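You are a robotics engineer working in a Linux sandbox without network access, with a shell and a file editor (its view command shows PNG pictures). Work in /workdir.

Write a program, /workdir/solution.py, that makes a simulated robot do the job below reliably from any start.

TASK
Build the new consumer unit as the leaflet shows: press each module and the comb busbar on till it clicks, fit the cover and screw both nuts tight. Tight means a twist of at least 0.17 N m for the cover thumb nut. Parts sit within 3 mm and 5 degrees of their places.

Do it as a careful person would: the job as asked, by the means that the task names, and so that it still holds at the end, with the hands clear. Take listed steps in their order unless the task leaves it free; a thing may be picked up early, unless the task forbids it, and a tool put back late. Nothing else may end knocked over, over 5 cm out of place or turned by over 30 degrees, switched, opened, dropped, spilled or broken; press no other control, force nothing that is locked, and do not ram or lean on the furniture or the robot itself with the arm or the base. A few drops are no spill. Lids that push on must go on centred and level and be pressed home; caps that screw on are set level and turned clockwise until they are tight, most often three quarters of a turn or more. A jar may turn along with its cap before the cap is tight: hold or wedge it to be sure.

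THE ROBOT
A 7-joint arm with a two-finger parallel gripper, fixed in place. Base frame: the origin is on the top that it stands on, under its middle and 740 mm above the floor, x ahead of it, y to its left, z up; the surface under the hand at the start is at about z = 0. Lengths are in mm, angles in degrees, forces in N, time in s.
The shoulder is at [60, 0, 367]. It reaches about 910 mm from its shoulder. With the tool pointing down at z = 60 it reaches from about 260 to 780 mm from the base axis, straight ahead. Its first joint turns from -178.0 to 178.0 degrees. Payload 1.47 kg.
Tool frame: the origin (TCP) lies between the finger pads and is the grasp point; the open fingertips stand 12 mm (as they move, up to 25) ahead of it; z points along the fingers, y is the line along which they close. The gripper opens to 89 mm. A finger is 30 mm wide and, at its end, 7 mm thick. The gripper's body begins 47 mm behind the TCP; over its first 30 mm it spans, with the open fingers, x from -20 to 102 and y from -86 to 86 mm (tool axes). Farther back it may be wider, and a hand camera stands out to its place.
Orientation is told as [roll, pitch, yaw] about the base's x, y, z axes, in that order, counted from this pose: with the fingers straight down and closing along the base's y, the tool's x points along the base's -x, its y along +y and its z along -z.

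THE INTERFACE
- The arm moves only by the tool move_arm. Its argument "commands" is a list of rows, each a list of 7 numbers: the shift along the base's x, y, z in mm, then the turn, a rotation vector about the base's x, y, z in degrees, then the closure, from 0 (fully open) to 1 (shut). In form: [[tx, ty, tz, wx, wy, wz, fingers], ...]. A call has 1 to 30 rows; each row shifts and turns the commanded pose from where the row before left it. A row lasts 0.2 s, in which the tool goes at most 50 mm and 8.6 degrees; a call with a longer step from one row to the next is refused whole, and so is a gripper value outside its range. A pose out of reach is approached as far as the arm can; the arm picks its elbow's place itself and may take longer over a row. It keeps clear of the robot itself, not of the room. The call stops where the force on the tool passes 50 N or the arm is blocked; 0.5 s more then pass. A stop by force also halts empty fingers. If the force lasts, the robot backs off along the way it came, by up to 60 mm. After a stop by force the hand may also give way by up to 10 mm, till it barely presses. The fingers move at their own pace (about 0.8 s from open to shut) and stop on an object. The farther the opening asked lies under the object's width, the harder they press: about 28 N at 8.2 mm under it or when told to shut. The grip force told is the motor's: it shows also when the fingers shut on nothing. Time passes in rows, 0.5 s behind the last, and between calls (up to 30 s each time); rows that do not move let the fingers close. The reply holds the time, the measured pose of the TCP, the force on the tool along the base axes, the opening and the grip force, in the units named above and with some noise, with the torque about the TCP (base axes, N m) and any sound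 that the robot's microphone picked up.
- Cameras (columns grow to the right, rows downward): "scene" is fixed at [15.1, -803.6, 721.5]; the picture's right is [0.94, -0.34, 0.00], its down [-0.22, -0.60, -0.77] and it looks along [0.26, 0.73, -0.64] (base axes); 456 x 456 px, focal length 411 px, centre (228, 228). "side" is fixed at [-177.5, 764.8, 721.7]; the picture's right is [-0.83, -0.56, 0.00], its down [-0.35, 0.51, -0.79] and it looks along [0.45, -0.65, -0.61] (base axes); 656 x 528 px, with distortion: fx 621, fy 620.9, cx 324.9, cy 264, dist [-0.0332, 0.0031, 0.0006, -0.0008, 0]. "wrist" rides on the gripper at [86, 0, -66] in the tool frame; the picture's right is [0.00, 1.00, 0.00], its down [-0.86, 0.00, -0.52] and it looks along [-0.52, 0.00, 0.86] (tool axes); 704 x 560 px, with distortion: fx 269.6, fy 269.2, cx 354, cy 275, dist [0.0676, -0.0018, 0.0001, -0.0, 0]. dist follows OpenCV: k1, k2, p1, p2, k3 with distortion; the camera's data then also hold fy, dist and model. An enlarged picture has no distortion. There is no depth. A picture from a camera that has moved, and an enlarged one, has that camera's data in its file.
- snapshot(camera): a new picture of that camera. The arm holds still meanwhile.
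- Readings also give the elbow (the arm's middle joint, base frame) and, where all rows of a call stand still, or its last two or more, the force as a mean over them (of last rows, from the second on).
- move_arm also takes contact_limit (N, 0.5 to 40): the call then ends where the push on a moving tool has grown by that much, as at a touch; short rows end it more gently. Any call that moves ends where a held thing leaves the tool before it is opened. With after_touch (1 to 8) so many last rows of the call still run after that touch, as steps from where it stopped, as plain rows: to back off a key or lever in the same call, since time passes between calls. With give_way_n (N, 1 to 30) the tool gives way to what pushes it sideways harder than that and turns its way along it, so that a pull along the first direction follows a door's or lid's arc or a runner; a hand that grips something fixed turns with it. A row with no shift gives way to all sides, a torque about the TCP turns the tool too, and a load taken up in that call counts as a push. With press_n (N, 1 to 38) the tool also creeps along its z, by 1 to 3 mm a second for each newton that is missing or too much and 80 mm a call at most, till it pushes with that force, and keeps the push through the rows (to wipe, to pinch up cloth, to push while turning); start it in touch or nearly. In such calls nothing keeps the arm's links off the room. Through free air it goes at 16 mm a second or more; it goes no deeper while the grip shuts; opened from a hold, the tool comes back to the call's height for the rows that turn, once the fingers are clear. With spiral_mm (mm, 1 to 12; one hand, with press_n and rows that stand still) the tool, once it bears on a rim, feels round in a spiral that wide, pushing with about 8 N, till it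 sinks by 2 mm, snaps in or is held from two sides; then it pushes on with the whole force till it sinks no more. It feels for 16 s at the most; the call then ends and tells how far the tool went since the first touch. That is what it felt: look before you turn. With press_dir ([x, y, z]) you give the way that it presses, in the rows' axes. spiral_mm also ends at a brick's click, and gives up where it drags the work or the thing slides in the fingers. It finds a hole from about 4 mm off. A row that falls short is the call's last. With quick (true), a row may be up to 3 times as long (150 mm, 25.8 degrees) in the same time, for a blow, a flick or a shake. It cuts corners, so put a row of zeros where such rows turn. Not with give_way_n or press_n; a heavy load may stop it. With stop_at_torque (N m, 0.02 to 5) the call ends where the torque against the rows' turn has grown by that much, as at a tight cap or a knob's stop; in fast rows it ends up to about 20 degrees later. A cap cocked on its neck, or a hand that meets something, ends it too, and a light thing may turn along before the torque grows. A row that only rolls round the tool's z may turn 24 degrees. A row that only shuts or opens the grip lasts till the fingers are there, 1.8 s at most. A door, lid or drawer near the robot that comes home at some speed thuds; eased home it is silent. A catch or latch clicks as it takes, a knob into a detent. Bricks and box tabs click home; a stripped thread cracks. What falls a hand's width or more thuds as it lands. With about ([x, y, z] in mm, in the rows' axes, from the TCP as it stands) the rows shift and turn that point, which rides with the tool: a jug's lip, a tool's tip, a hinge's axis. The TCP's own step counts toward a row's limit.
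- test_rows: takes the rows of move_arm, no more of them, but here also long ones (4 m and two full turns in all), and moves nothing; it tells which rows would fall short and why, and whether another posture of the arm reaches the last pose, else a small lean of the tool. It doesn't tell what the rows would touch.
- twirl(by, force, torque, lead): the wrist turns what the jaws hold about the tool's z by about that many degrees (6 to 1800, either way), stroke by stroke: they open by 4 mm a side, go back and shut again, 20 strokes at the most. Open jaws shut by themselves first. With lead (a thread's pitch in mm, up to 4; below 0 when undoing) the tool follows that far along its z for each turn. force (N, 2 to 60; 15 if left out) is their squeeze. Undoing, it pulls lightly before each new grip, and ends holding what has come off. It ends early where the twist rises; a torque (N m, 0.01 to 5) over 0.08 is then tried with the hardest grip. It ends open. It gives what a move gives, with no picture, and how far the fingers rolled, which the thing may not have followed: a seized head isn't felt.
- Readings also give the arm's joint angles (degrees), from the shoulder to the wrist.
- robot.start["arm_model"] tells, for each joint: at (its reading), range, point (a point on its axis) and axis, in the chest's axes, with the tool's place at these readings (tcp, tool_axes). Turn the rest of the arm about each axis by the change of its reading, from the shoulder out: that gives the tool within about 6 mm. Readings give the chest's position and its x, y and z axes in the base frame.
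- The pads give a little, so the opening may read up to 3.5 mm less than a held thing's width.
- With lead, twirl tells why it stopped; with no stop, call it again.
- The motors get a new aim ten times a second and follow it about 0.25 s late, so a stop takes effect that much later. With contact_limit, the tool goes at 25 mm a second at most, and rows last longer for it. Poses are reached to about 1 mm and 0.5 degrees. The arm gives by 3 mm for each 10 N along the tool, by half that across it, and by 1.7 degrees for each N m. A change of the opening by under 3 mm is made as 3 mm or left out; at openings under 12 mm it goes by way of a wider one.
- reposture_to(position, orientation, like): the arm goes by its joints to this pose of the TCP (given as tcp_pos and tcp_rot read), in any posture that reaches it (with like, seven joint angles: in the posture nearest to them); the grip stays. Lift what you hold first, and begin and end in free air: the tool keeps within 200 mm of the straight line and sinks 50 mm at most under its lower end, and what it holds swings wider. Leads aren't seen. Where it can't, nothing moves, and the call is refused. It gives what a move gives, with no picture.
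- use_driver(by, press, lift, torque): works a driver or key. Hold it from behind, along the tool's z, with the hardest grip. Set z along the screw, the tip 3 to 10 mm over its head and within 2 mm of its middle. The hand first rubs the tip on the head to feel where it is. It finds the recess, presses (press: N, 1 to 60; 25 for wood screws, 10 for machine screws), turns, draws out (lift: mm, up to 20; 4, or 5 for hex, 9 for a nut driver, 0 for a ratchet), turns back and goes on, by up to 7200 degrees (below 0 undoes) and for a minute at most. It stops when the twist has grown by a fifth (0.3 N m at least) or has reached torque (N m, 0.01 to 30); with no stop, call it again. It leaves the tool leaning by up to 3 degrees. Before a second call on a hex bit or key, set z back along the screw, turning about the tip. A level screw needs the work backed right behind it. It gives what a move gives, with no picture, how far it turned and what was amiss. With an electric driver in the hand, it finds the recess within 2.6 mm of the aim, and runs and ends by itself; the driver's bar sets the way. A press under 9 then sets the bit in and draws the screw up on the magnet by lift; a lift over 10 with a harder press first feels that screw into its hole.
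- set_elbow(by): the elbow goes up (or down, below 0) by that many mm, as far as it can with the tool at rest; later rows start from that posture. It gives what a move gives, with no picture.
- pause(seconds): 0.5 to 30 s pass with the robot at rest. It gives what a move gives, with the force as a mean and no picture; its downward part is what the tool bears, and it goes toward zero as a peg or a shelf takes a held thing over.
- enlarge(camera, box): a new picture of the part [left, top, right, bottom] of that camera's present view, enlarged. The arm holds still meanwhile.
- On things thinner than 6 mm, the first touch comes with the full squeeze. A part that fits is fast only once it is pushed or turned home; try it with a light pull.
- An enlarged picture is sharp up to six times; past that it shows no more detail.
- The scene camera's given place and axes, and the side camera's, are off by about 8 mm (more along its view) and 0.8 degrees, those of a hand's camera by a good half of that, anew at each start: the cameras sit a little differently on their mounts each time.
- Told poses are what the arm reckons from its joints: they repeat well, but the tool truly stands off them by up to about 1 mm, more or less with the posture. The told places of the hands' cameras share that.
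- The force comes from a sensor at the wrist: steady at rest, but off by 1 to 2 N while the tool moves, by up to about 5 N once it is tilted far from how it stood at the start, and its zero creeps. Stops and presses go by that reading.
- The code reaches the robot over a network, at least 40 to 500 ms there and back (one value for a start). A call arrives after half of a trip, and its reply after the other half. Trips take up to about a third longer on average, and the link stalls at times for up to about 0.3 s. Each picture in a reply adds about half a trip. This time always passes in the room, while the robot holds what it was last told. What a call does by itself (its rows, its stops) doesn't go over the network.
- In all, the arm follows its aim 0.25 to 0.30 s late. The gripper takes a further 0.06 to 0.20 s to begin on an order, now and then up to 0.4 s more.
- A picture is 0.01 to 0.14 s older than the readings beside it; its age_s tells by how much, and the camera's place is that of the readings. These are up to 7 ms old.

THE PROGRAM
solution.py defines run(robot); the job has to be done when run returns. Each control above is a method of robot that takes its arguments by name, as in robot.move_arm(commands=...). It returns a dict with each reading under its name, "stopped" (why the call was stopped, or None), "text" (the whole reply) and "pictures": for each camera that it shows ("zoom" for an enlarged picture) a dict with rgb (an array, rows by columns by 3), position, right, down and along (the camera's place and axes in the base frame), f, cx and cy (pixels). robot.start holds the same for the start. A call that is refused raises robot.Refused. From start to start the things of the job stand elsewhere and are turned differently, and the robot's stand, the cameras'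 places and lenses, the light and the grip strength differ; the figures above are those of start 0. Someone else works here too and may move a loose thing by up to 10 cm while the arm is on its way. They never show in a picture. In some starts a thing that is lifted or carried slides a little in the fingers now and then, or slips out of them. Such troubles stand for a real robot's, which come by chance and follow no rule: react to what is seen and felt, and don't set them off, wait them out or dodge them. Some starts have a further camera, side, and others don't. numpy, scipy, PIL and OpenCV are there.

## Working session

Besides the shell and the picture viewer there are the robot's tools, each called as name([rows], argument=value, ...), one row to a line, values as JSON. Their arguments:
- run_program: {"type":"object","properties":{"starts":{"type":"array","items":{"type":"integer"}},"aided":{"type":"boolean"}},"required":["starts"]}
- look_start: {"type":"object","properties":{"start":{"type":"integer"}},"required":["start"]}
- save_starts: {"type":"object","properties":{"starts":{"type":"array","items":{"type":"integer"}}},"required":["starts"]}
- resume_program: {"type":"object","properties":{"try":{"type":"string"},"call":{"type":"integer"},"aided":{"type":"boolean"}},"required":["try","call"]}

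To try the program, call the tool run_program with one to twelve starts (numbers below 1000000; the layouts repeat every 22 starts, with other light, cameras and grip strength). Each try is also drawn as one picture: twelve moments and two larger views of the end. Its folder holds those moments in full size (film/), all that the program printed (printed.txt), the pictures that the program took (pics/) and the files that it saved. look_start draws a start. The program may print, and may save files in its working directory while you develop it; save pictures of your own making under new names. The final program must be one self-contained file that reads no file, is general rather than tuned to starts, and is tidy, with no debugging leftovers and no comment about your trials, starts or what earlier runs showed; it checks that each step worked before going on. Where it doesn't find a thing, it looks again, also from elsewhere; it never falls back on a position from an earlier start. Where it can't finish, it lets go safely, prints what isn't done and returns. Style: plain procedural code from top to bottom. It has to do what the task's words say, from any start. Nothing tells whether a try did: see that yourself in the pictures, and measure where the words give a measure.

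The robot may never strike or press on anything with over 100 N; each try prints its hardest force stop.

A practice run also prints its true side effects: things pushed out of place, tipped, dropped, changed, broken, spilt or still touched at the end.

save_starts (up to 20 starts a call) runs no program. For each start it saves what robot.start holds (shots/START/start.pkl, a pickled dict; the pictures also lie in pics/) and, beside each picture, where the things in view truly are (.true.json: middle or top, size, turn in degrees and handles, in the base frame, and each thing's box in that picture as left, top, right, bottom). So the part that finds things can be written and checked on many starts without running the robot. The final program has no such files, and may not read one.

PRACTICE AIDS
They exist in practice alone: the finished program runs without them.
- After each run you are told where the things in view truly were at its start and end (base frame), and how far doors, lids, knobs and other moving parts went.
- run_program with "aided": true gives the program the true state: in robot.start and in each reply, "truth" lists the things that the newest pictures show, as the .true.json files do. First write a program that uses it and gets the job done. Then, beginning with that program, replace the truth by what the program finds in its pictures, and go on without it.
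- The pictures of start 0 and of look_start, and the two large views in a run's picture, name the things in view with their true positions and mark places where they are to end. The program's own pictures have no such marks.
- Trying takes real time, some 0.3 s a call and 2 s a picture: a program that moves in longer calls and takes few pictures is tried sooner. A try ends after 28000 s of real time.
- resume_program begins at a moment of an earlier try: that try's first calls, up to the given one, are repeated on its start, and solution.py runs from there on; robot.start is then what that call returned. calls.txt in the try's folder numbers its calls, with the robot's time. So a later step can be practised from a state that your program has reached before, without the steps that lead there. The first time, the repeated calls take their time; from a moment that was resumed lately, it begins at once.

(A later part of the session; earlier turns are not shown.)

```bash
cd /workdir && md5sum solution.py old/final_036.py && ls runs/037_start317 && cat runs/037_start317/printed.txt && ls runs/037_start317/pics | head -100
```

```text
d44b5ea71facfbf675fc2169f56c4cce  solution.py
d44b5ea71facfbf675fc2169f56c4cce  old/final_036.py
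calls.txt
film
film.png
pics
printed.txt
solution.py
earth leakage breaker: it can't be found
earth leakage breaker: it isn't where it was
earth leakage breaker: it can't be found
earth leakage breaker: it can't be found
Stopped, since the earth leakage breaker can't be fitted. Not fitted: earth leakage breaker, purple breaker, blue breaker, orange breaker, yellow breaker, green breaker, blanking module, busbar, cover, left nut, right nut.
000_scene.json
000_scene.png
000_side.json
000_side.png
000_wrist.json
000_wrist.png
004_zoom.json
004_zoom.png
006_zoom.json
006_zoom.png
009_zoom.json
009_zoom.png
011_zoom.json
011_zoom.png
013_zoom.json
013_zoom.png
016_zoom.json
016_zoom.png
018_zoom.json
018_zoom.png
021_zoom.json
021_zoom.png
025_zoom.json
025_zoom.png
028_zoom.json
028_zoom.png
030_zoom.json
030_zoom.png
033_zoom.json
033_zoom.png
035_zoom.json
035_zoom.png
038_zoom.json
038_zoom.png
042_zoom.json
042_zoom.png
044_zoom.json
044_zoom.png
048_zoom.json
048_zoom.png
065_zoom.json
065_zoom.png
073_zoom.json
073_zoom.png
075_zoom.json
075_zoom.png
079_zoom.json
079_zoom.png
092_zoom.json
092_zoom.png
096_zoom.json
096_zoom.png
103_zoom.json
103_zoom.png
115_zoom.json
115_zoom.png
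117_zoom.json
117_zoom.png
121_zoom.json
121_zoom.png
123_zoom.json
123_zoom.png
126_zoom.json
126_zoom.png
128_zoom.json
128_zoom.png
131_zoom.json
131_zoom.png
133_zoom.json
133_zoom.png
135_zoom.json
135_zoom.png
137_zoom.json
137_zoom.png
139_zoom.json
139_zoom.png
141_zoom.json
141_zoom.png
144_zoom.json
144_zoom.png
146_zoom.json
146_zoom.png
149_zoom.json
149_zoom.png
151_zoom.json
151_zoom.png
153_zoom.json
153_zoom.png
155_zoom.json
155_zoom.png
157_zoom.json
157_zoom.png
159_zoom.json
159_zoom.png
161_zoom.json
161_zoom.png
163_zoom.json
163_zoom.png
166_zoom.json
166_zoom.png
```

```bash
cd /workdir && wc -l src/*.py && cat clean.py && cat src/d_detect.py
```

```text
   63 src/a_head.py
  196 src/b_models.py
  177 src/c_vision.py
  246 src/d_detect.py
  386 src/e_plan.py
  113 src/f_motion.py
  120 src/g_steps.py
  329 src/h_job.py
   18 src/y_exp.py
   16 src/y_res.py
    7 src/y_run.py
   62 src/z_dev.py
   28 src/z_drop.py
   10 src/z_slide.py
 1771 total
# clean.py: views of a clean-build run, from its pics folder
from dev3 import *
import dev3,json
def picviews(run,gap=88.7):
    V=[]
    for f in sorted(glob.glob(f'/workdir/runs/{run}/pics/*zoom.png'),key=lambda f:int(os.path.basename(f).split('_')[0])):
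        p=json.load(open(f[:-3]+'json')); told=pose(Rotation.from_matrix(np.c_[p['right'],p['down'],p['along']]).as_matrix(),p['position'])
        V.append(Pic(file=f,K=lens_of(p),told=told,hand=[dict(shape=hand_shape(gap)[:-2],pose=told@inv(CAMERA_ON_TOOL))],likeness={}))
    return V
class Pic(dict):
    def __missing__(self,k):
        if k!='image': raise KeyError(k)
        self[k]=cv2.GaussianBlur(cv2.imread(self['file'])[...,::-1].astype(np.float32),(0,0),.8); return self[k]
def fresh():
    things.clear(); things.update(make_parts())
    add_fixture('pedestal', [box((-215, 141), (-130, 219), (70, 101), 'slate'), disc(0, 0, 110, (0, 70), 'slate'), disc(-90, 180, 45, (101, 1200), 'slate')])
    add_fixture('column', [disc(60, 0, 65, (101, 430), 'white')]); prepare_parts()
    state.update(held=None,built=['unit'],shunned=[],missed=[],mount=np.eye(4),height_slack=10,bench=np.array([[0,0,-1e3]]))
def replay(V,n=8):
    fresh(); it=iter(V[n:n+6]); dev3.viewpoints=lambda *a:range(6); dev3.travel=lambda *a:0; dev3.look=lambda *a:next(it); dev3.lift=lambda *a:0; dev3.survey=lambda *a:V[:n]
    explore(None)
if __name__=='__main__':
    V=picviews(sys.argv[1]); replay(V); print(state['white'],state['bench'])
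    pickle.dump(({n:t['pose'] for n,t in things.items()},state),open('st.pkl','wb'))
# ---------------------------------------------------------------- finding things

def tone(rgb):
    """Red against blue, green against both, and lightness, as logarithms."""
    return np.log(rgb + 8) @ np.array([[1, -0.5, 1 / 3], [0, 1, 1 / 3], [-1, -0.5, 1 / 3]], np.float32)


def likeness(view, paint):
    """How well each pixel of a view suits a paint, from 0 to 255. Shade may darken a paint more than light brightens it."""
    if paint == EDGE and paint not in view['likeness']:
        slope = np.hypot(*np.gradient(np.log(view['image'].mean(2) + 8)))
        view['likeness'][paint] = cv2.convertScaleAbs(255 * cv2.GaussianBlur((40 * slope).clip(0, 1) ** 2, (0, 0), 1))
    if paint not in view['likeness']:
        wanted, wooden = tone(RGB[paint]), paint <= PAINT['groove']
        if wooden:
            spread = (0.11, 0.04, 0.5 if paint == PAINT['wood'] else 0.25)
        else:
            spread = (0.075, 0.035, 0.33) + np.hypot(*wanted[:2]) * np.array([0.25, 0.14, 0])
        off = (tone(view['image'] * np.float32(200 / state['white'])) - np.float32(wanted)) / np.float32(spread)
        off[..., 2] = np.maximum(off[..., 2], off[..., 2] * (0.2 if paint == PAINT['black'] else 0.65))
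        value = (1 + (off ** 2).sum(2) / 6) ** -3
        view['likeness'][paint] = cv2.convertScaleAbs(value * (255 if wooden else 255 - likeness(view, PAINT['wood'])))
    return view['likeness'][paint]


def usual(paint):
    """The likeness to a paint that a pixel has by chance."""
    return 0.06 if np.hypot(*tone(RGB[paint])[:2]) > 0.4 and paint > PAINT['groove'] else 0.3


def free_pixels(view, things):
    """1 where a view shows none of the things, else 0."""
    mask, camera = np.ones(view['image'].shape[:2], np.float32), camera_of(view)
    for thing in things + view['hand']:
        for row in thing['shape']:
            points = apply(thing['pose'], corners(row[None]))
            depth = (points - camera[:3, 3]) @ camera[:3, 2]
            if depth.max() > 10:
                uv = project(view['K'], camera, points + np.maximum(10 - depth, 0)[:, None] * camera[:3, 2])
                cv2.fillConvexPoly(mask, cv2.convexHull(uv.round().astype(np.int32)), 0)
    return mask


def top_view(thing, rest):
    """A resting thing from above: patches (paint, area, sample points), points on its rim, and a ring of points around it."""
    points = apply(rest, corners(thing['shape']))
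    step = max(1.5, np.ptp(points, axis=0).max() / 70)
    x, y = np.meshgrid(*[np.arange(points[:, k].min() - 7 * step, points[:, k].max() + 7 * step, step) for k in (0, 1)])
    eye = np.array([0, 0, 1e5])
    rays = unit(np.c_[x.ravel(), y.ravel(), 0 * x.ravel()] - eye)
    depth, paint, owner = trace([{'shape': thing['shape'], 'pose': rest}], eye, rays)
    random, patches = np.random.default_rng(0), []
    for p in np.unique(paint[owner == 0]):
        cells = np.flatnonzero(cv2.erode(((owner == 0) & (paint == p)).reshape(x.shape).astype(np.uint8), np.ones((2, 2))))
        if len(cells) > 3 and (p == thing['paint'] or p not in (PAINT['grey'], PAINT['brass'], PAINT['copper'])):
            some = random.permutation(cells)[:int(1.2 * len(cells) ** 0.5)]
            patches.append((p, len(cells) * step ** 2, eye + depth[some, None] * rays[some]))
    away = cv2.distanceTransform((owner != 0).reshape(x.shape).astype(np.uint8), cv2.DIST_L2, 3)
    ring = random.permutation(np.flatnonzero((away > 2.5) & (away < 5)))[:36]
    ring = np.c_[x.ravel()[ring], y.ravel()[ring], np.full(len(ring), max(points[:, 2].min(), 0))]
    rim = random.permutation(np.flatnonzero((owner == 0) & cv2.dilate(away, np.ones((3, 3))).ravel().astype(bool)))[:60]
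    return patches, eye + depth[rim, None] * rays[rim], ring


def bench_margin(points):
    """How far inside the bench's outline points lie."""
    return -(points[..., :2] @ state['bench'][:, :2].T + state['bench'][:, 2]).max(-1)


def find_bench(chart):
    """The rectangle round the wide stretches of wood near the robot, as the equations of its sides."""
    wood = cv2.morphologyEx((layer(chart, PAINT['wood'], 0)[0] > 0.4).astype(np.uint8), cv2.MORPH_OPEN, np.ones((3, 3)))
    labels = cv2.connectedComponents(cv2.morphologyEx(wood, cv2.MORPH_CLOSE, np.ones((7, 7))))[1]
    sizes = np.bincount(labels[(labels > 0) & (np.linalg.norm(chart['grid'], axis=2) < 600)])
    top = chart['grid'][np.isin(labels, np.flatnonzero(sizes > 0.05 * sizes.max()))]
    return ConvexHull(cv2.boxPoints(cv2.minAreaRect(top))).equations


def make_map(views, known, centre, radius, cell):
    """A square of the bench, with each view's pixels that the known things leave free."""
    ticks = np.arange(-radius, radius, cell)
    grid = np.stack(np.meshgrid(centre[0] + ticks, centre[1] + ticks), 2).astype(np.float32)
    return {'views': views, 'free': [free_pixels(view, known) for view in views], 'grid': grid, 'cell': cell,
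            'bench': bench_margin(grid) > 15, 'layers': {}}


def layer(chart, paint, z):
    """The mean and the least likeness to a paint, over the views, of the map's points at height z."""
    key = (paint, 4 * round(z / 4))
    if key not in chart['layers']:
        grid, cell = chart['grid'], chart['cell']
        least = np.ones(grid.shape[:2], np.float32)
        total, count = 0.4 * usual(paint) * least, 0.5 * least
        for view, free in zip(chart['views'], chart['free']):
            camera = inv(camera_of(view))
            warp = view['K'] @ np.c_[cell * camera[:3, :2], apply(camera, [*grid[0, 0], key[1]])]
            value, shown = (cv2.warpPerspective(image, warp, grid.shape[:2], flags=cv2.INTER_LINEAR | cv2.WARP_INVERSE_MAP)
                            for image in (likeness(view, paint) / np.float32(255), free))
            total, count, least = total + value * shown, count + shown, np.minimum(least, value + 1 - shown)
        chart['layers'][key] = total / count, np.where(count > 1, least, 0.4)
    return chart['layers'][key]


def guesses(thing, rest, chart, fallen):
    """The likeliest poses of a thing in one resting pose, with scores. A toppled module may lie on white: its rim tells it."""
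    patches, rim, ring = top_view(thing, rest)
    cell, size, radius = chart['cell'], len(chart['grid']), np.linalg.norm(ring[:, :2], axis=1).max()
    paint, area, body = max(patches, key=lambda patch: patch[1])
    rough = cv2.blur(layer(chart, paint, np.median(body[:, 2]))[0], (int(1.6 * radius / cell) | 1,) * 2)
    likely = (rough > 0.4 * area / (1.6 * radius) ** 2) & chart['bench']
    stride = 2 if likely.sum() > 5000 and radius > 40 else 1
    v, u = np.nonzero(likely[::stride, ::stride])
    if not len(u):
        return []
    at, yaws = (v * size + u) * stride, np.arange(0, 360, 7.5)
    cos, sin = np.cos(np.radians(yaws))[:, None], np.sin(np.radians(yaws))[:, None]

    def mean(points, paint, kind):
        offsets = [np.round((x * sin + y * cos) / cell) * size + np.round((x * cos - y * sin) / cell) for x, y, _ in points]
        return sum(layer(chart, paint, z)[kind].take(at + offset.astype(int), mode='clip')
                   for offset, z in zip(offsets, points[:, 2])) / len(points)

    if fallen and thing['name'] in TOGGLES and rest[2, 2] < 0.5:
        scores = area ** 0.35 * (np.log(0.03 + mean(rim, EDGE, 0)) - 0.7 * np.log(0.03 + mean(body, EDGE, 0)) - 0.5)
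    else:
        scores = area ** 0.35 * np.log(1.03 - mean(ring, paint, 1))
    for p, extent, points in patches:
        scores += extent ** 0.35 * np.log((0.03 + mean(points, p, 0)) / (0.02 + usual(p)))
    places, found = chart['grid'].reshape(-1, 2)[at], []
    for _ in range(5):
        k, i = np.unravel_index(scores.argmax(), scores.shape)
        found.append((scores[k, i], shift(*places[i]) @ turn(z=yaws[k]) @ rest))
        alike = np.cos(np.radians(yaws - yaws[k])) > (-2 if thing['shape'][:, 7].all() else 0.5)
        scores[np.ix_(alike, np.linalg.norm(places - places[i], axis=1) < 0.6 * radius)] = -np.inf
    return found


def agreement(thing, views, others):
    """How well the views' colours suit a thing at its pose, from 0 to 1; small paints count for much, a hidden thing for little.

    Modules differ in little but their toggles, so a toggle has to show its own colour, and more of it than of any other.
    """
    sums, counts, shown, toggle = np.zeros((len(RGB), len(RGB))), np.zeros(len(RGB)), 0.0, TOGGLES.get(thing['name'])
    for view in views:
        camera, K = camera_of(view), view['K']
        uv = project(K, camera, apply(thing['pose'], corners(thing['shape'])))
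        u, v = (a.ravel().round().astype(int) for a in np.meshgrid(*np.linspace(uv.min(0), uv.max(0), 45).T))
        rays = unit(np.c_[u, v, np.ones(len(u))] @ inv(K).T) @ camera[:3, :3].T
        depth, paint, _ = trace([thing], camera[:3, 3], rays)
        seen = np.isfinite(depth) & (u >= 0) & (v >= 0) & (u < view['image'].shape[1]) & (v < view['image'].shape[0])
        seen[seen] = depth[seen] < trace(others + view['hand'], camera[:3, 3], rays[seen])[0]
        shown = max(shown, seen.sum() / max(np.isfinite(depth).sum(), 1))
        for p in np.unique(paint[seen]):
            cells = seen & (paint == p)
            counts[p] += cells.sum()
            for q in ({*TOGGLES.values()} - {PAINT['black']} if p == toggle else set()) | {p}:
                sums[p, q] += likeness(view, q)[v[cells], u[cells]].sum() / 255
    counts[PAINT['copper']] = 0
    weights, means = counts ** 0.35 * (counts > 0.004 * counts.sum()), sums / np.maximum(counts, 1)[:, None]
    identity = 1 if not toggle else means[toggle, toggle] / max(0.15, means[toggle].max()) if weights[toggle] else 0.4
    return identity * min(1, 2 * shown) * np.exp(weights @ np.log(0.03 + means.diagonal()) / max(weights.sum(), 1))


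def best_views(thing, views, count=3):
    """The views that show a thing largest and most of it."""
    def worth(view):
        camera, size = camera_of(view), np.array(view['image'].shape[1::-1])
        uv = project(view['K'], camera, apply(thing['pose'], corners(thing['shape'])))
        return ((uv > 0) & (uv < size * (1, 0.9))).all(1).mean() * view['K'][0, 0] / np.linalg.norm(camera[:3, 3] - middle(thing))
    return sorted(views, key=worth, reverse=True)[:count]


def in_block(thing, T):
    """The busbar stands upright on the bench only in its grooved block."""
    return thing['name'] == 'busbar' and T[2, 2] > 0.95 and T[2, 3] < 40


def on_white(thing, T):
    """Whether a module at T has toppled into the unit's base, which is as white as itself."""
    toppled = thing['name'] in TOGGLES and T[2, 2] < 0.5
    return bool(toppled and (np.abs(apply(inv(things['unit']['pose']), T[:3, 3])[:2]) < (150, 90)).all())


def misfit(thing, T, others):
    """How far a thing at T stands inside another, off the bench or in the air, in tenths of its size."""
    height, worst = lowest(thing['solid'], T), max(-clearance(thing['solid'], T, others)[0], 25 - bench_margin(T[:3, 3]))
    if thing['name'] != 'leaflet':
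        worst = max(worst, -height, min(height - 8, clearance(thing['solid'], T, obstacles(thing))[0]))
    elif T[:2, 2] @ T[:2, 3] > 0:
        return np.inf  # the leaflet has to face the robot
    return max(worst, 0) / max(8, size_of(thing) / 10)


def doubt(thing):
    """Grows with each time that the hand has gone for a thing near its pose in vain."""
    return sum(0.15 * np.exp(-(np.linalg.norm(middle(thing) - place) / 60) ** 2) for place in state['missed'])


def judge(thing, T, views, others, reach, fallen=False):
    """Fit a thing that rests about at T; a fallen one may lie higher, and lean. Gives how sure it is (0 to 1), and the pose."""
    trial = dict(thing, pose=T, ridges=on_white(thing, T))
    if in_block(thing, T):
        trial['shape'] = np.vstack([thing['shape'], shifted(things['block']['shape'], (0, 0, -8))])
    views = best_views(trial, views)
    slack = (reach, reach, reach, 6, 6, 6) if fallen else (reach, reach, state['height_slack'], 0.3, 0.3, 6)
    trial['pose'], edges, _ = fit(trial, views, others, slack, reach * np.array([1, 0.8, 0.6, 0.4, 0.3]))
    against = doubt(trial) + misfit(thing, trial['pose'], others) ** 3
    return np.sqrt(edges * agreement(trial, views, others)) / (1 + against), trial['pose']


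def surest(finds):
    return max(finds, key=lambda found: found[0])


def polish(thing, found, views, others, reach, fallen):
    """Try a find again turned and shifted a little, and end for end, for as long as that makes it surer."""
    step, sides = size_of(thing) / 9, [(1, 0), (-1, 0), (0, 1), (0, -1)]
    nudges = [shift(x * step, y * step) @ turn(z=yaw) for x, y in [(0, 0)] + sides for yaw in (-15, 0, 15)]
    if fallen:
        nudges += [shift(z=step), shift(z=-step)] + [turn(20 * x, 20 * y) for x, y in sides]
    for _ in range(5 if fallen else 3):
        sure, T = found
        centre = pose(rot(z=heading(T)), middle(dict(thing, pose=T)))
        poses = [centre @ nudge @ inv(centre) @ T for nudge in nudges] + [T @ turn(z=180)] * (thing['name'] in TOGGLES)
        found = surest([found] + [judge(thing, trial, views, others, reach, fallen) for trial in poses])
        if found[0] < sure + 0.03:
            break
    return found


def search(thing, chart, others, fallen=False):
    """A thing's likeliest pose on a map, and how sure that is; while there is doubt, the runners-up are polished too."""
    reach, poses = max(2 * chart['cell'], size_of(thing) / 14), [] if thing['pose'] is None else [thing['pose']]
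    heights = {12, 28, max(40, 4 * round(thing['seats'][0][2, 3] / 4))} if fallen else {0}
    for rest, height in itertools.product(thing['rests'], heights):
        poses += [T for score, T in guesses(thing, shift(z=height) @ rest, chart, fallen) if score > -3]
    finds = [judge(thing, T, chart['views'], others, reach, fallen) for T in poses if misfit(thing, T, others) < 1]
    best = (0.0, None)
    for _ in range(4):
        if finds and best[0] < PLAIN:
            found = surest(finds)
            finds = [other for other in finds if max(apart(other[1], found[1])) > 6]
            best = surest([best, polish(thing, found, chart['views'], others, reach, fallen)])
    return best
```

```bash
cd /workdir && cat src/g_steps.py && cat src/h_job.py | head -140
```

```text
# ---------------------------------------------------------------- getting to know the bench

def begin(robot):
    things.clear()
    things.update(make_parts())
    add_fixture('pedestal', [box((-215, 141), (-130, 219), (70, 101), 'slate'), disc(0, 0, 110, (0, 70), 'slate'),
                             disc(-90, 180, 45, (101, 1200), 'slate')])
    add_fixture('column', [disc(60, 0, 65, (101, 430), 'white')])
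    prepare_parts()
    state.update(held=None, heard='', built=['unit'], shunned=[], missed=[], closure=0.0,
                 mount=np.eye(4), height_slack=10, bench=np.array([[0, 0, -1e3]]))
    note(robot.start)
    picture = robot.start['pictures']['wrist']
    state['lens'] = lens_of(picture)
    state['camera_offset'] = picture['position'] - (state['tool'] @ CAMERA_ON_TOOL)[:3, 3]


def same_way(thing, T, model):
    """The blanking module looks alike both ways round: of its two poses, take the one that is like the model pose."""
    if thing['name'] == BLANK and model is not None and T[:3, 1] @ model[:3, 1] < 0:
        return T @ turn(z=180)
    return T


def find(thing, views, least, centre=(250, 0), radius=900, fallen=False):
    """Search the views for a thing around a place, and keep its pose if it shows. A fallen one may lie on top of others."""
    known = obstacles(thing) if thing['name'] == 'block' else scenery(thing)
    cell = (3 if radius > 400 else 2) * (2 if size_of(thing) > 200 else 1)
    sure, T = search(thing, make_map(views, known, centre, radius, cell), known)
    log('find', thing, T, sure)
    if fallen and sure < PLAIN:
        around_unit = [other for other in known if other['name'] not in state['built']]
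        score, other = search(thing, make_map(views, around_unit, centre, radius, cell), known, fallen)
        log('fallen', thing, other, score)
        sure, T = surest([(sure, T), (0.82 * score, other)])
    if sure > least:
        thing['pose'] = same_way(thing, T, thing['pose'])
        if in_block(thing, T):
            things['block']['pose'] = T @ shift(z=-8)
    return sure > least


def find_large_things(views):
    pixels = np.vstack([view['image'][:400:4, ::4].reshape(-1, 3) for view in views])
    state['white'] = np.median(pixels[pixels.min(1) > np.percentile(pixels.min(1), 91)], 0)
    state['bench'] = find_bench(make_map(views, scenery(), (250, 0), 950, 6))
    large = [things[name] for name in ('unit', 'leaflet', 'cover')]
    for thing in large:
        thing['pose'] = None
    for thing in large:
        find(thing, views, SURE / 3)


def mark_stands():
    """Modules that stand in a row do so in a slotted stand, which is in the hand's way as well."""
    loose = [things[name] for name in MODULES if name not in state['built']]
    upright = [module for module in loose if module['pose'] is not None and module['pose'][2, 2] > 0.9]
    while upright:
        T = upright[0]['pose'] @ shift(z=-upright[0]['pose'][2, 3])
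        places = apply(inv(T), [module['pose'][:3, 3] for module in upright])
        in_row = (np.abs(places[:, 0]) < 165) & (np.abs(places[:, 1]) < 8 + 0.1 * np.abs(places[:, 0]))
        if in_row.sum() > 1:
            row = places[in_row][np.argsort(places[in_row, 0])]
            frame = T @ shift(*row[0, :2]) @ turn(z=np.degrees(np.arctan2(*(row[-1] - row[0])[1::-1])))
            add_fixture(f'stand {len(things)}', [box((-24, np.ptp(row[:, 0]) + 24), 51, (0, 22), 'pine')], frame, False)
            for module in itertools.compress(upright, in_row):
                module['pose'] = same_way(module, module['pose'], T)
        upright = [module for module, taken in zip(upright, in_row) if not taken]


def take_stock(views):
    """Search views of the whole bench for everything that is still loose."""
    for thing in things.values():
        if 'rests' in thing and thing['name'] not in state['built'] + ['block']:
            find(thing, views, 0.7 * SURE)
    mark_stands()


def calibrate(robot):
    """Find the unit's exact pose and the camera's true place on the hand, from pictures all round it. Gives whether they fit."""
    base, views = things['unit'], []
    for joints in viewpoints(base, 6):
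        travel(robot, joints)
        views.append(look(robot, around(base, 15)))
    find(base, views, 0, middle(base), 400)
    for yaws in ((0, 180), (0, 180), (0,), (0,)):
        trials = [dict(base, pose=shift(*base['pose'][:2, 3]) @ turn(z=heading(base['pose']) + yaw)) for yaw in yaws]
        reaches = (14, 12, 10, 8, 6, 5, 4, 3, 2, 2, 1.5, 1, 1)
        fits = [fit(trial, views, scenery(base), (10, 10, 0.5, 0.1, 0.1, 3), reaches, mount_slack=(6, 0.7)) for trial in trials]
        base['pose'], edges, state['mount'] = max(fits, key=lambda found: found[1])
        log('calibration', [round(float(f[1]), 2) for f in fits], state['mount'][:3, 3], rotvec(state['mount'][:3, :3]), base['pose'][:3, 3], heading(base['pose']))
    state.update({'height_slack': 0.1} if edges > 0.55 else {'mount': np.eye(4)})
    return edges > 0.55


def mark_wall():
    """Keep out of what lies beyond the bench's back edge."""
    T, steps = things['unit']['pose'], np.arange(300, 900, 10)
    on_bench = bench_margin(apply(T, steps[:, None] * [0, 1, 0])) > 0
    back = steps[on_bench].max(initial=400)
    log('wall', back)
    add_fixture('wall', [box(1500, (back, back + 80), (0, 1500))], T, False)


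def explore(robot):
    """Find everything on the bench; look again from elsewhere while the unit can't be made out."""
    lift(robot, 400)
    for radius in (440, 330, 520):
        views = survey(robot, radius)
        find_large_things(views)
        if things['unit']['pose'] is not None and calibrate(robot):
            break
    else:
        raise RuntimeError("the unit's base can't be made out")
    take_stock(views)
    mark_wall()
    if things['block']['pose'] is None:
        find(things['block'], views, 0.5)


# ---------------------------------------------------------------- handling the parts

def find_nearby(robot, part, least):
    """Search for a part where it is thought to be: in two close views, and in two wider ones if those leave doubt."""
    views = []
    for joints, margin in zip(viewpoints(part, 4), (60, 60, 130, 130)):
        travel(robot, joints)
        views.append(look(robot, around(part, margin)))
        if len(views) == 2 and find(part, views, PLAIN, middle(part), 200):
            return True
    return find(part, views, least, middle(part), 220, fallen=True)


def locate(robot, part):
    """Find a part's exact pose; where it isn't as last seen, look over the whole bench, each time from elsewhere."""
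    last = part['pose']
    if last is not None and find_nearby(robot, part, SURE):
        return
    for radius, least in ((440, SURE), (330, 0.9 * SURE), (520, 0.8 * SURE)):
        part['pose'] = None
        take_stock(survey(robot, radius))
        if part['pose'] is not None and find_nearby(robot, part, least):
            return
    part['pose'] = last
    if last is None or not find_nearby(robot, part, 0.8 * SURE):
        raise LookupError("it can't be found")


def reach(robot, T, limit=8):
    """Move the tool to T with care. Gives how far short of it a touch, or the arm's reach, ended the move."""
    reply = glide(robot, T, contact_limit=limit)
    short = apart(T, state['tool'])[0]
    log('reach', reply['stopped'] or ('SHORT' if short > 3 else None), short)
    check_hold()
    return short if reply['stopped'] or short > 3 else 0.0


def approach(robot, ways, kind):
    """Go to the upper end of the bare or the laden way, and give that way."""
    state['tried'] = [ways]
    travel(robot, ways[kind]['joints'])
    return ways[kind]


def leave(robot, way):
    """Take the way out from where the tool is."""
    start = state['tool']
    for step, speed in ((way['corner'], 40), (way['hover'], 100)):
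        glide(robot, step @ start, speed)
        check_hold()


def see_in_hand(part, view):
    """Fit the held part in a view: close to how it was gripped, unless it has plainly slid or turned between the pads."""
    tool, pads = state['tool'], shift(z=fingertip(state['gap']) - 10)

    def fitted(nudge, slack):
        trial = dict(part, pose=tool @ pads @ nudge @ inv(pads) @ part['gripped'])
        return fit(trial, [view], scenery(part), slack, (3, 2.5, 2, 1.5, 1, 0.8, 0.8), tool[:3, :3])[:2]

    T, edges = fitted(np.eye(4), (1.5, 0.5, 1.5, 0.4, 0.5, 0.4))
    slid = apart(T, tool @ part['gripped'])[0] > 2.5
    if slid or edges < 0.75:
        nudges = [shift(z=z) @ turn(y=lean) for z in (-3, 0, 5, 10, 15) for lean in (-10, -5, 0, 5, 10)]
        moved, most = max((fitted(nudge, (3, 0.5, 3, 1, 4, 1)) for nudge in nudges), key=lambda found: found[1])
        log('loose', edges, most)
        if slid or most > max(edges + 0.15, 0.4):
            T, part['gripped'] = moved, inv(tool) @ moved
    log('in hand', edges, part, inv(tool) @ T)
    part.update(pose=T, in_hand=inv(tool) @ T)


def check_grip(part, plan, view):
    """Raise if the held part no longer sits in the fingers as the plan needs it to."""
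    see_in_hand(part, view)
    distance, angle = apart(plan['grip'], inv(part['in_hand']))
    if distance > 2.5 or angle > 3:
        state['tried'] = []
        raise RuntimeError('it has moved in the fingers')


def go_down(robot, part, plan):
    """Bring the open fingers to a part as planned, after a last look at it."""
    ways, planned = plan['pick'], part['pose']
    set_gap(robot, ways['gap'])
    way = approach(robot, ways, 'bare')
    sure, T = judge(part, planned, [look(robot, around(part, 25))], scenery(part), 4)
    log('hover', part, T, sure, apart(planned, T))
    if sure < 0.7 * SURE or apart(planned, T)[0] > 6:
        state['missed'].append(middle(part))
        raise RuntimeError("it isn't where it was")
    part['pose'], T = T, T @ plan['grip']
    settle(robot, way['hover'] @ T, 0.6)
    start = state['tool']
    if reach(robot, way['corner'] @ T) > 3 or reach(robot, T) > 3:
        glide(robot, start, 60)
        raise RuntimeError("the fingers didn't get down to it")
    settle(robot, T, 0.6)


def take(robot, part, plan):
    """Grip a part as planned and lift it."""
    go_down(robot, part, plan)
    in_hand = inv(state['tool']) @ part['pose']
    part.update(gripped=in_hand, in_hand=in_hand, width=plan['width'], seating=plan['seating'])
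    set_gap(robot, plan['width'] - 10)
    log('grip', state['gap'], DEV['reply']['grip_force'], DEV['reply']['force'])
    if not -4.5 < state['gap'] - plan['width'] < 2.5:
        state['missed'].append(middle(part))
        let_go(robot, plan['pick'])
        raise RuntimeError("the fingers didn't close on it as they should")
    state.update(held=part, missed=[])
    leave(robot, plan['pick']['laden'])


def let_go(robot, ways):
    state['held'] = None
    set_gap(robot, ways['gap'])
    leave(robot, ways['bare'])


def put_down(robot, part, plan):
    """Stand the held part on the bench."""
    way = approach(robot, plan['place'], 'laden')
    check_grip(part, plan, look(robot, around(part, 15)))
    T = plan['target'] @ inv(part['in_hand'])
    settle(robot, way['hover'] @ T, 0.6)
    start = state['tool']
    if reach(robot, way['corner'] @ T) > 3 or reach(robot, shift(z=-4) @ T, 4) > 8:
        glide(robot, start, 60)
        raise RuntimeError('it met something on its way down to the bench')
    log('put', part['pose'][2, 3] - plan['target'][2, 3])
    let_go(robot, plan['place'])


def slide(robot, part, plan):
    """Draw a part along the bench under the fingertips."""
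    go_down(robot, part, plan)
    if reach(robot, shift(z=-9) @ state['tool'], 3):
        step = (plan['target'] - part['pose'])[:3, 3]
```

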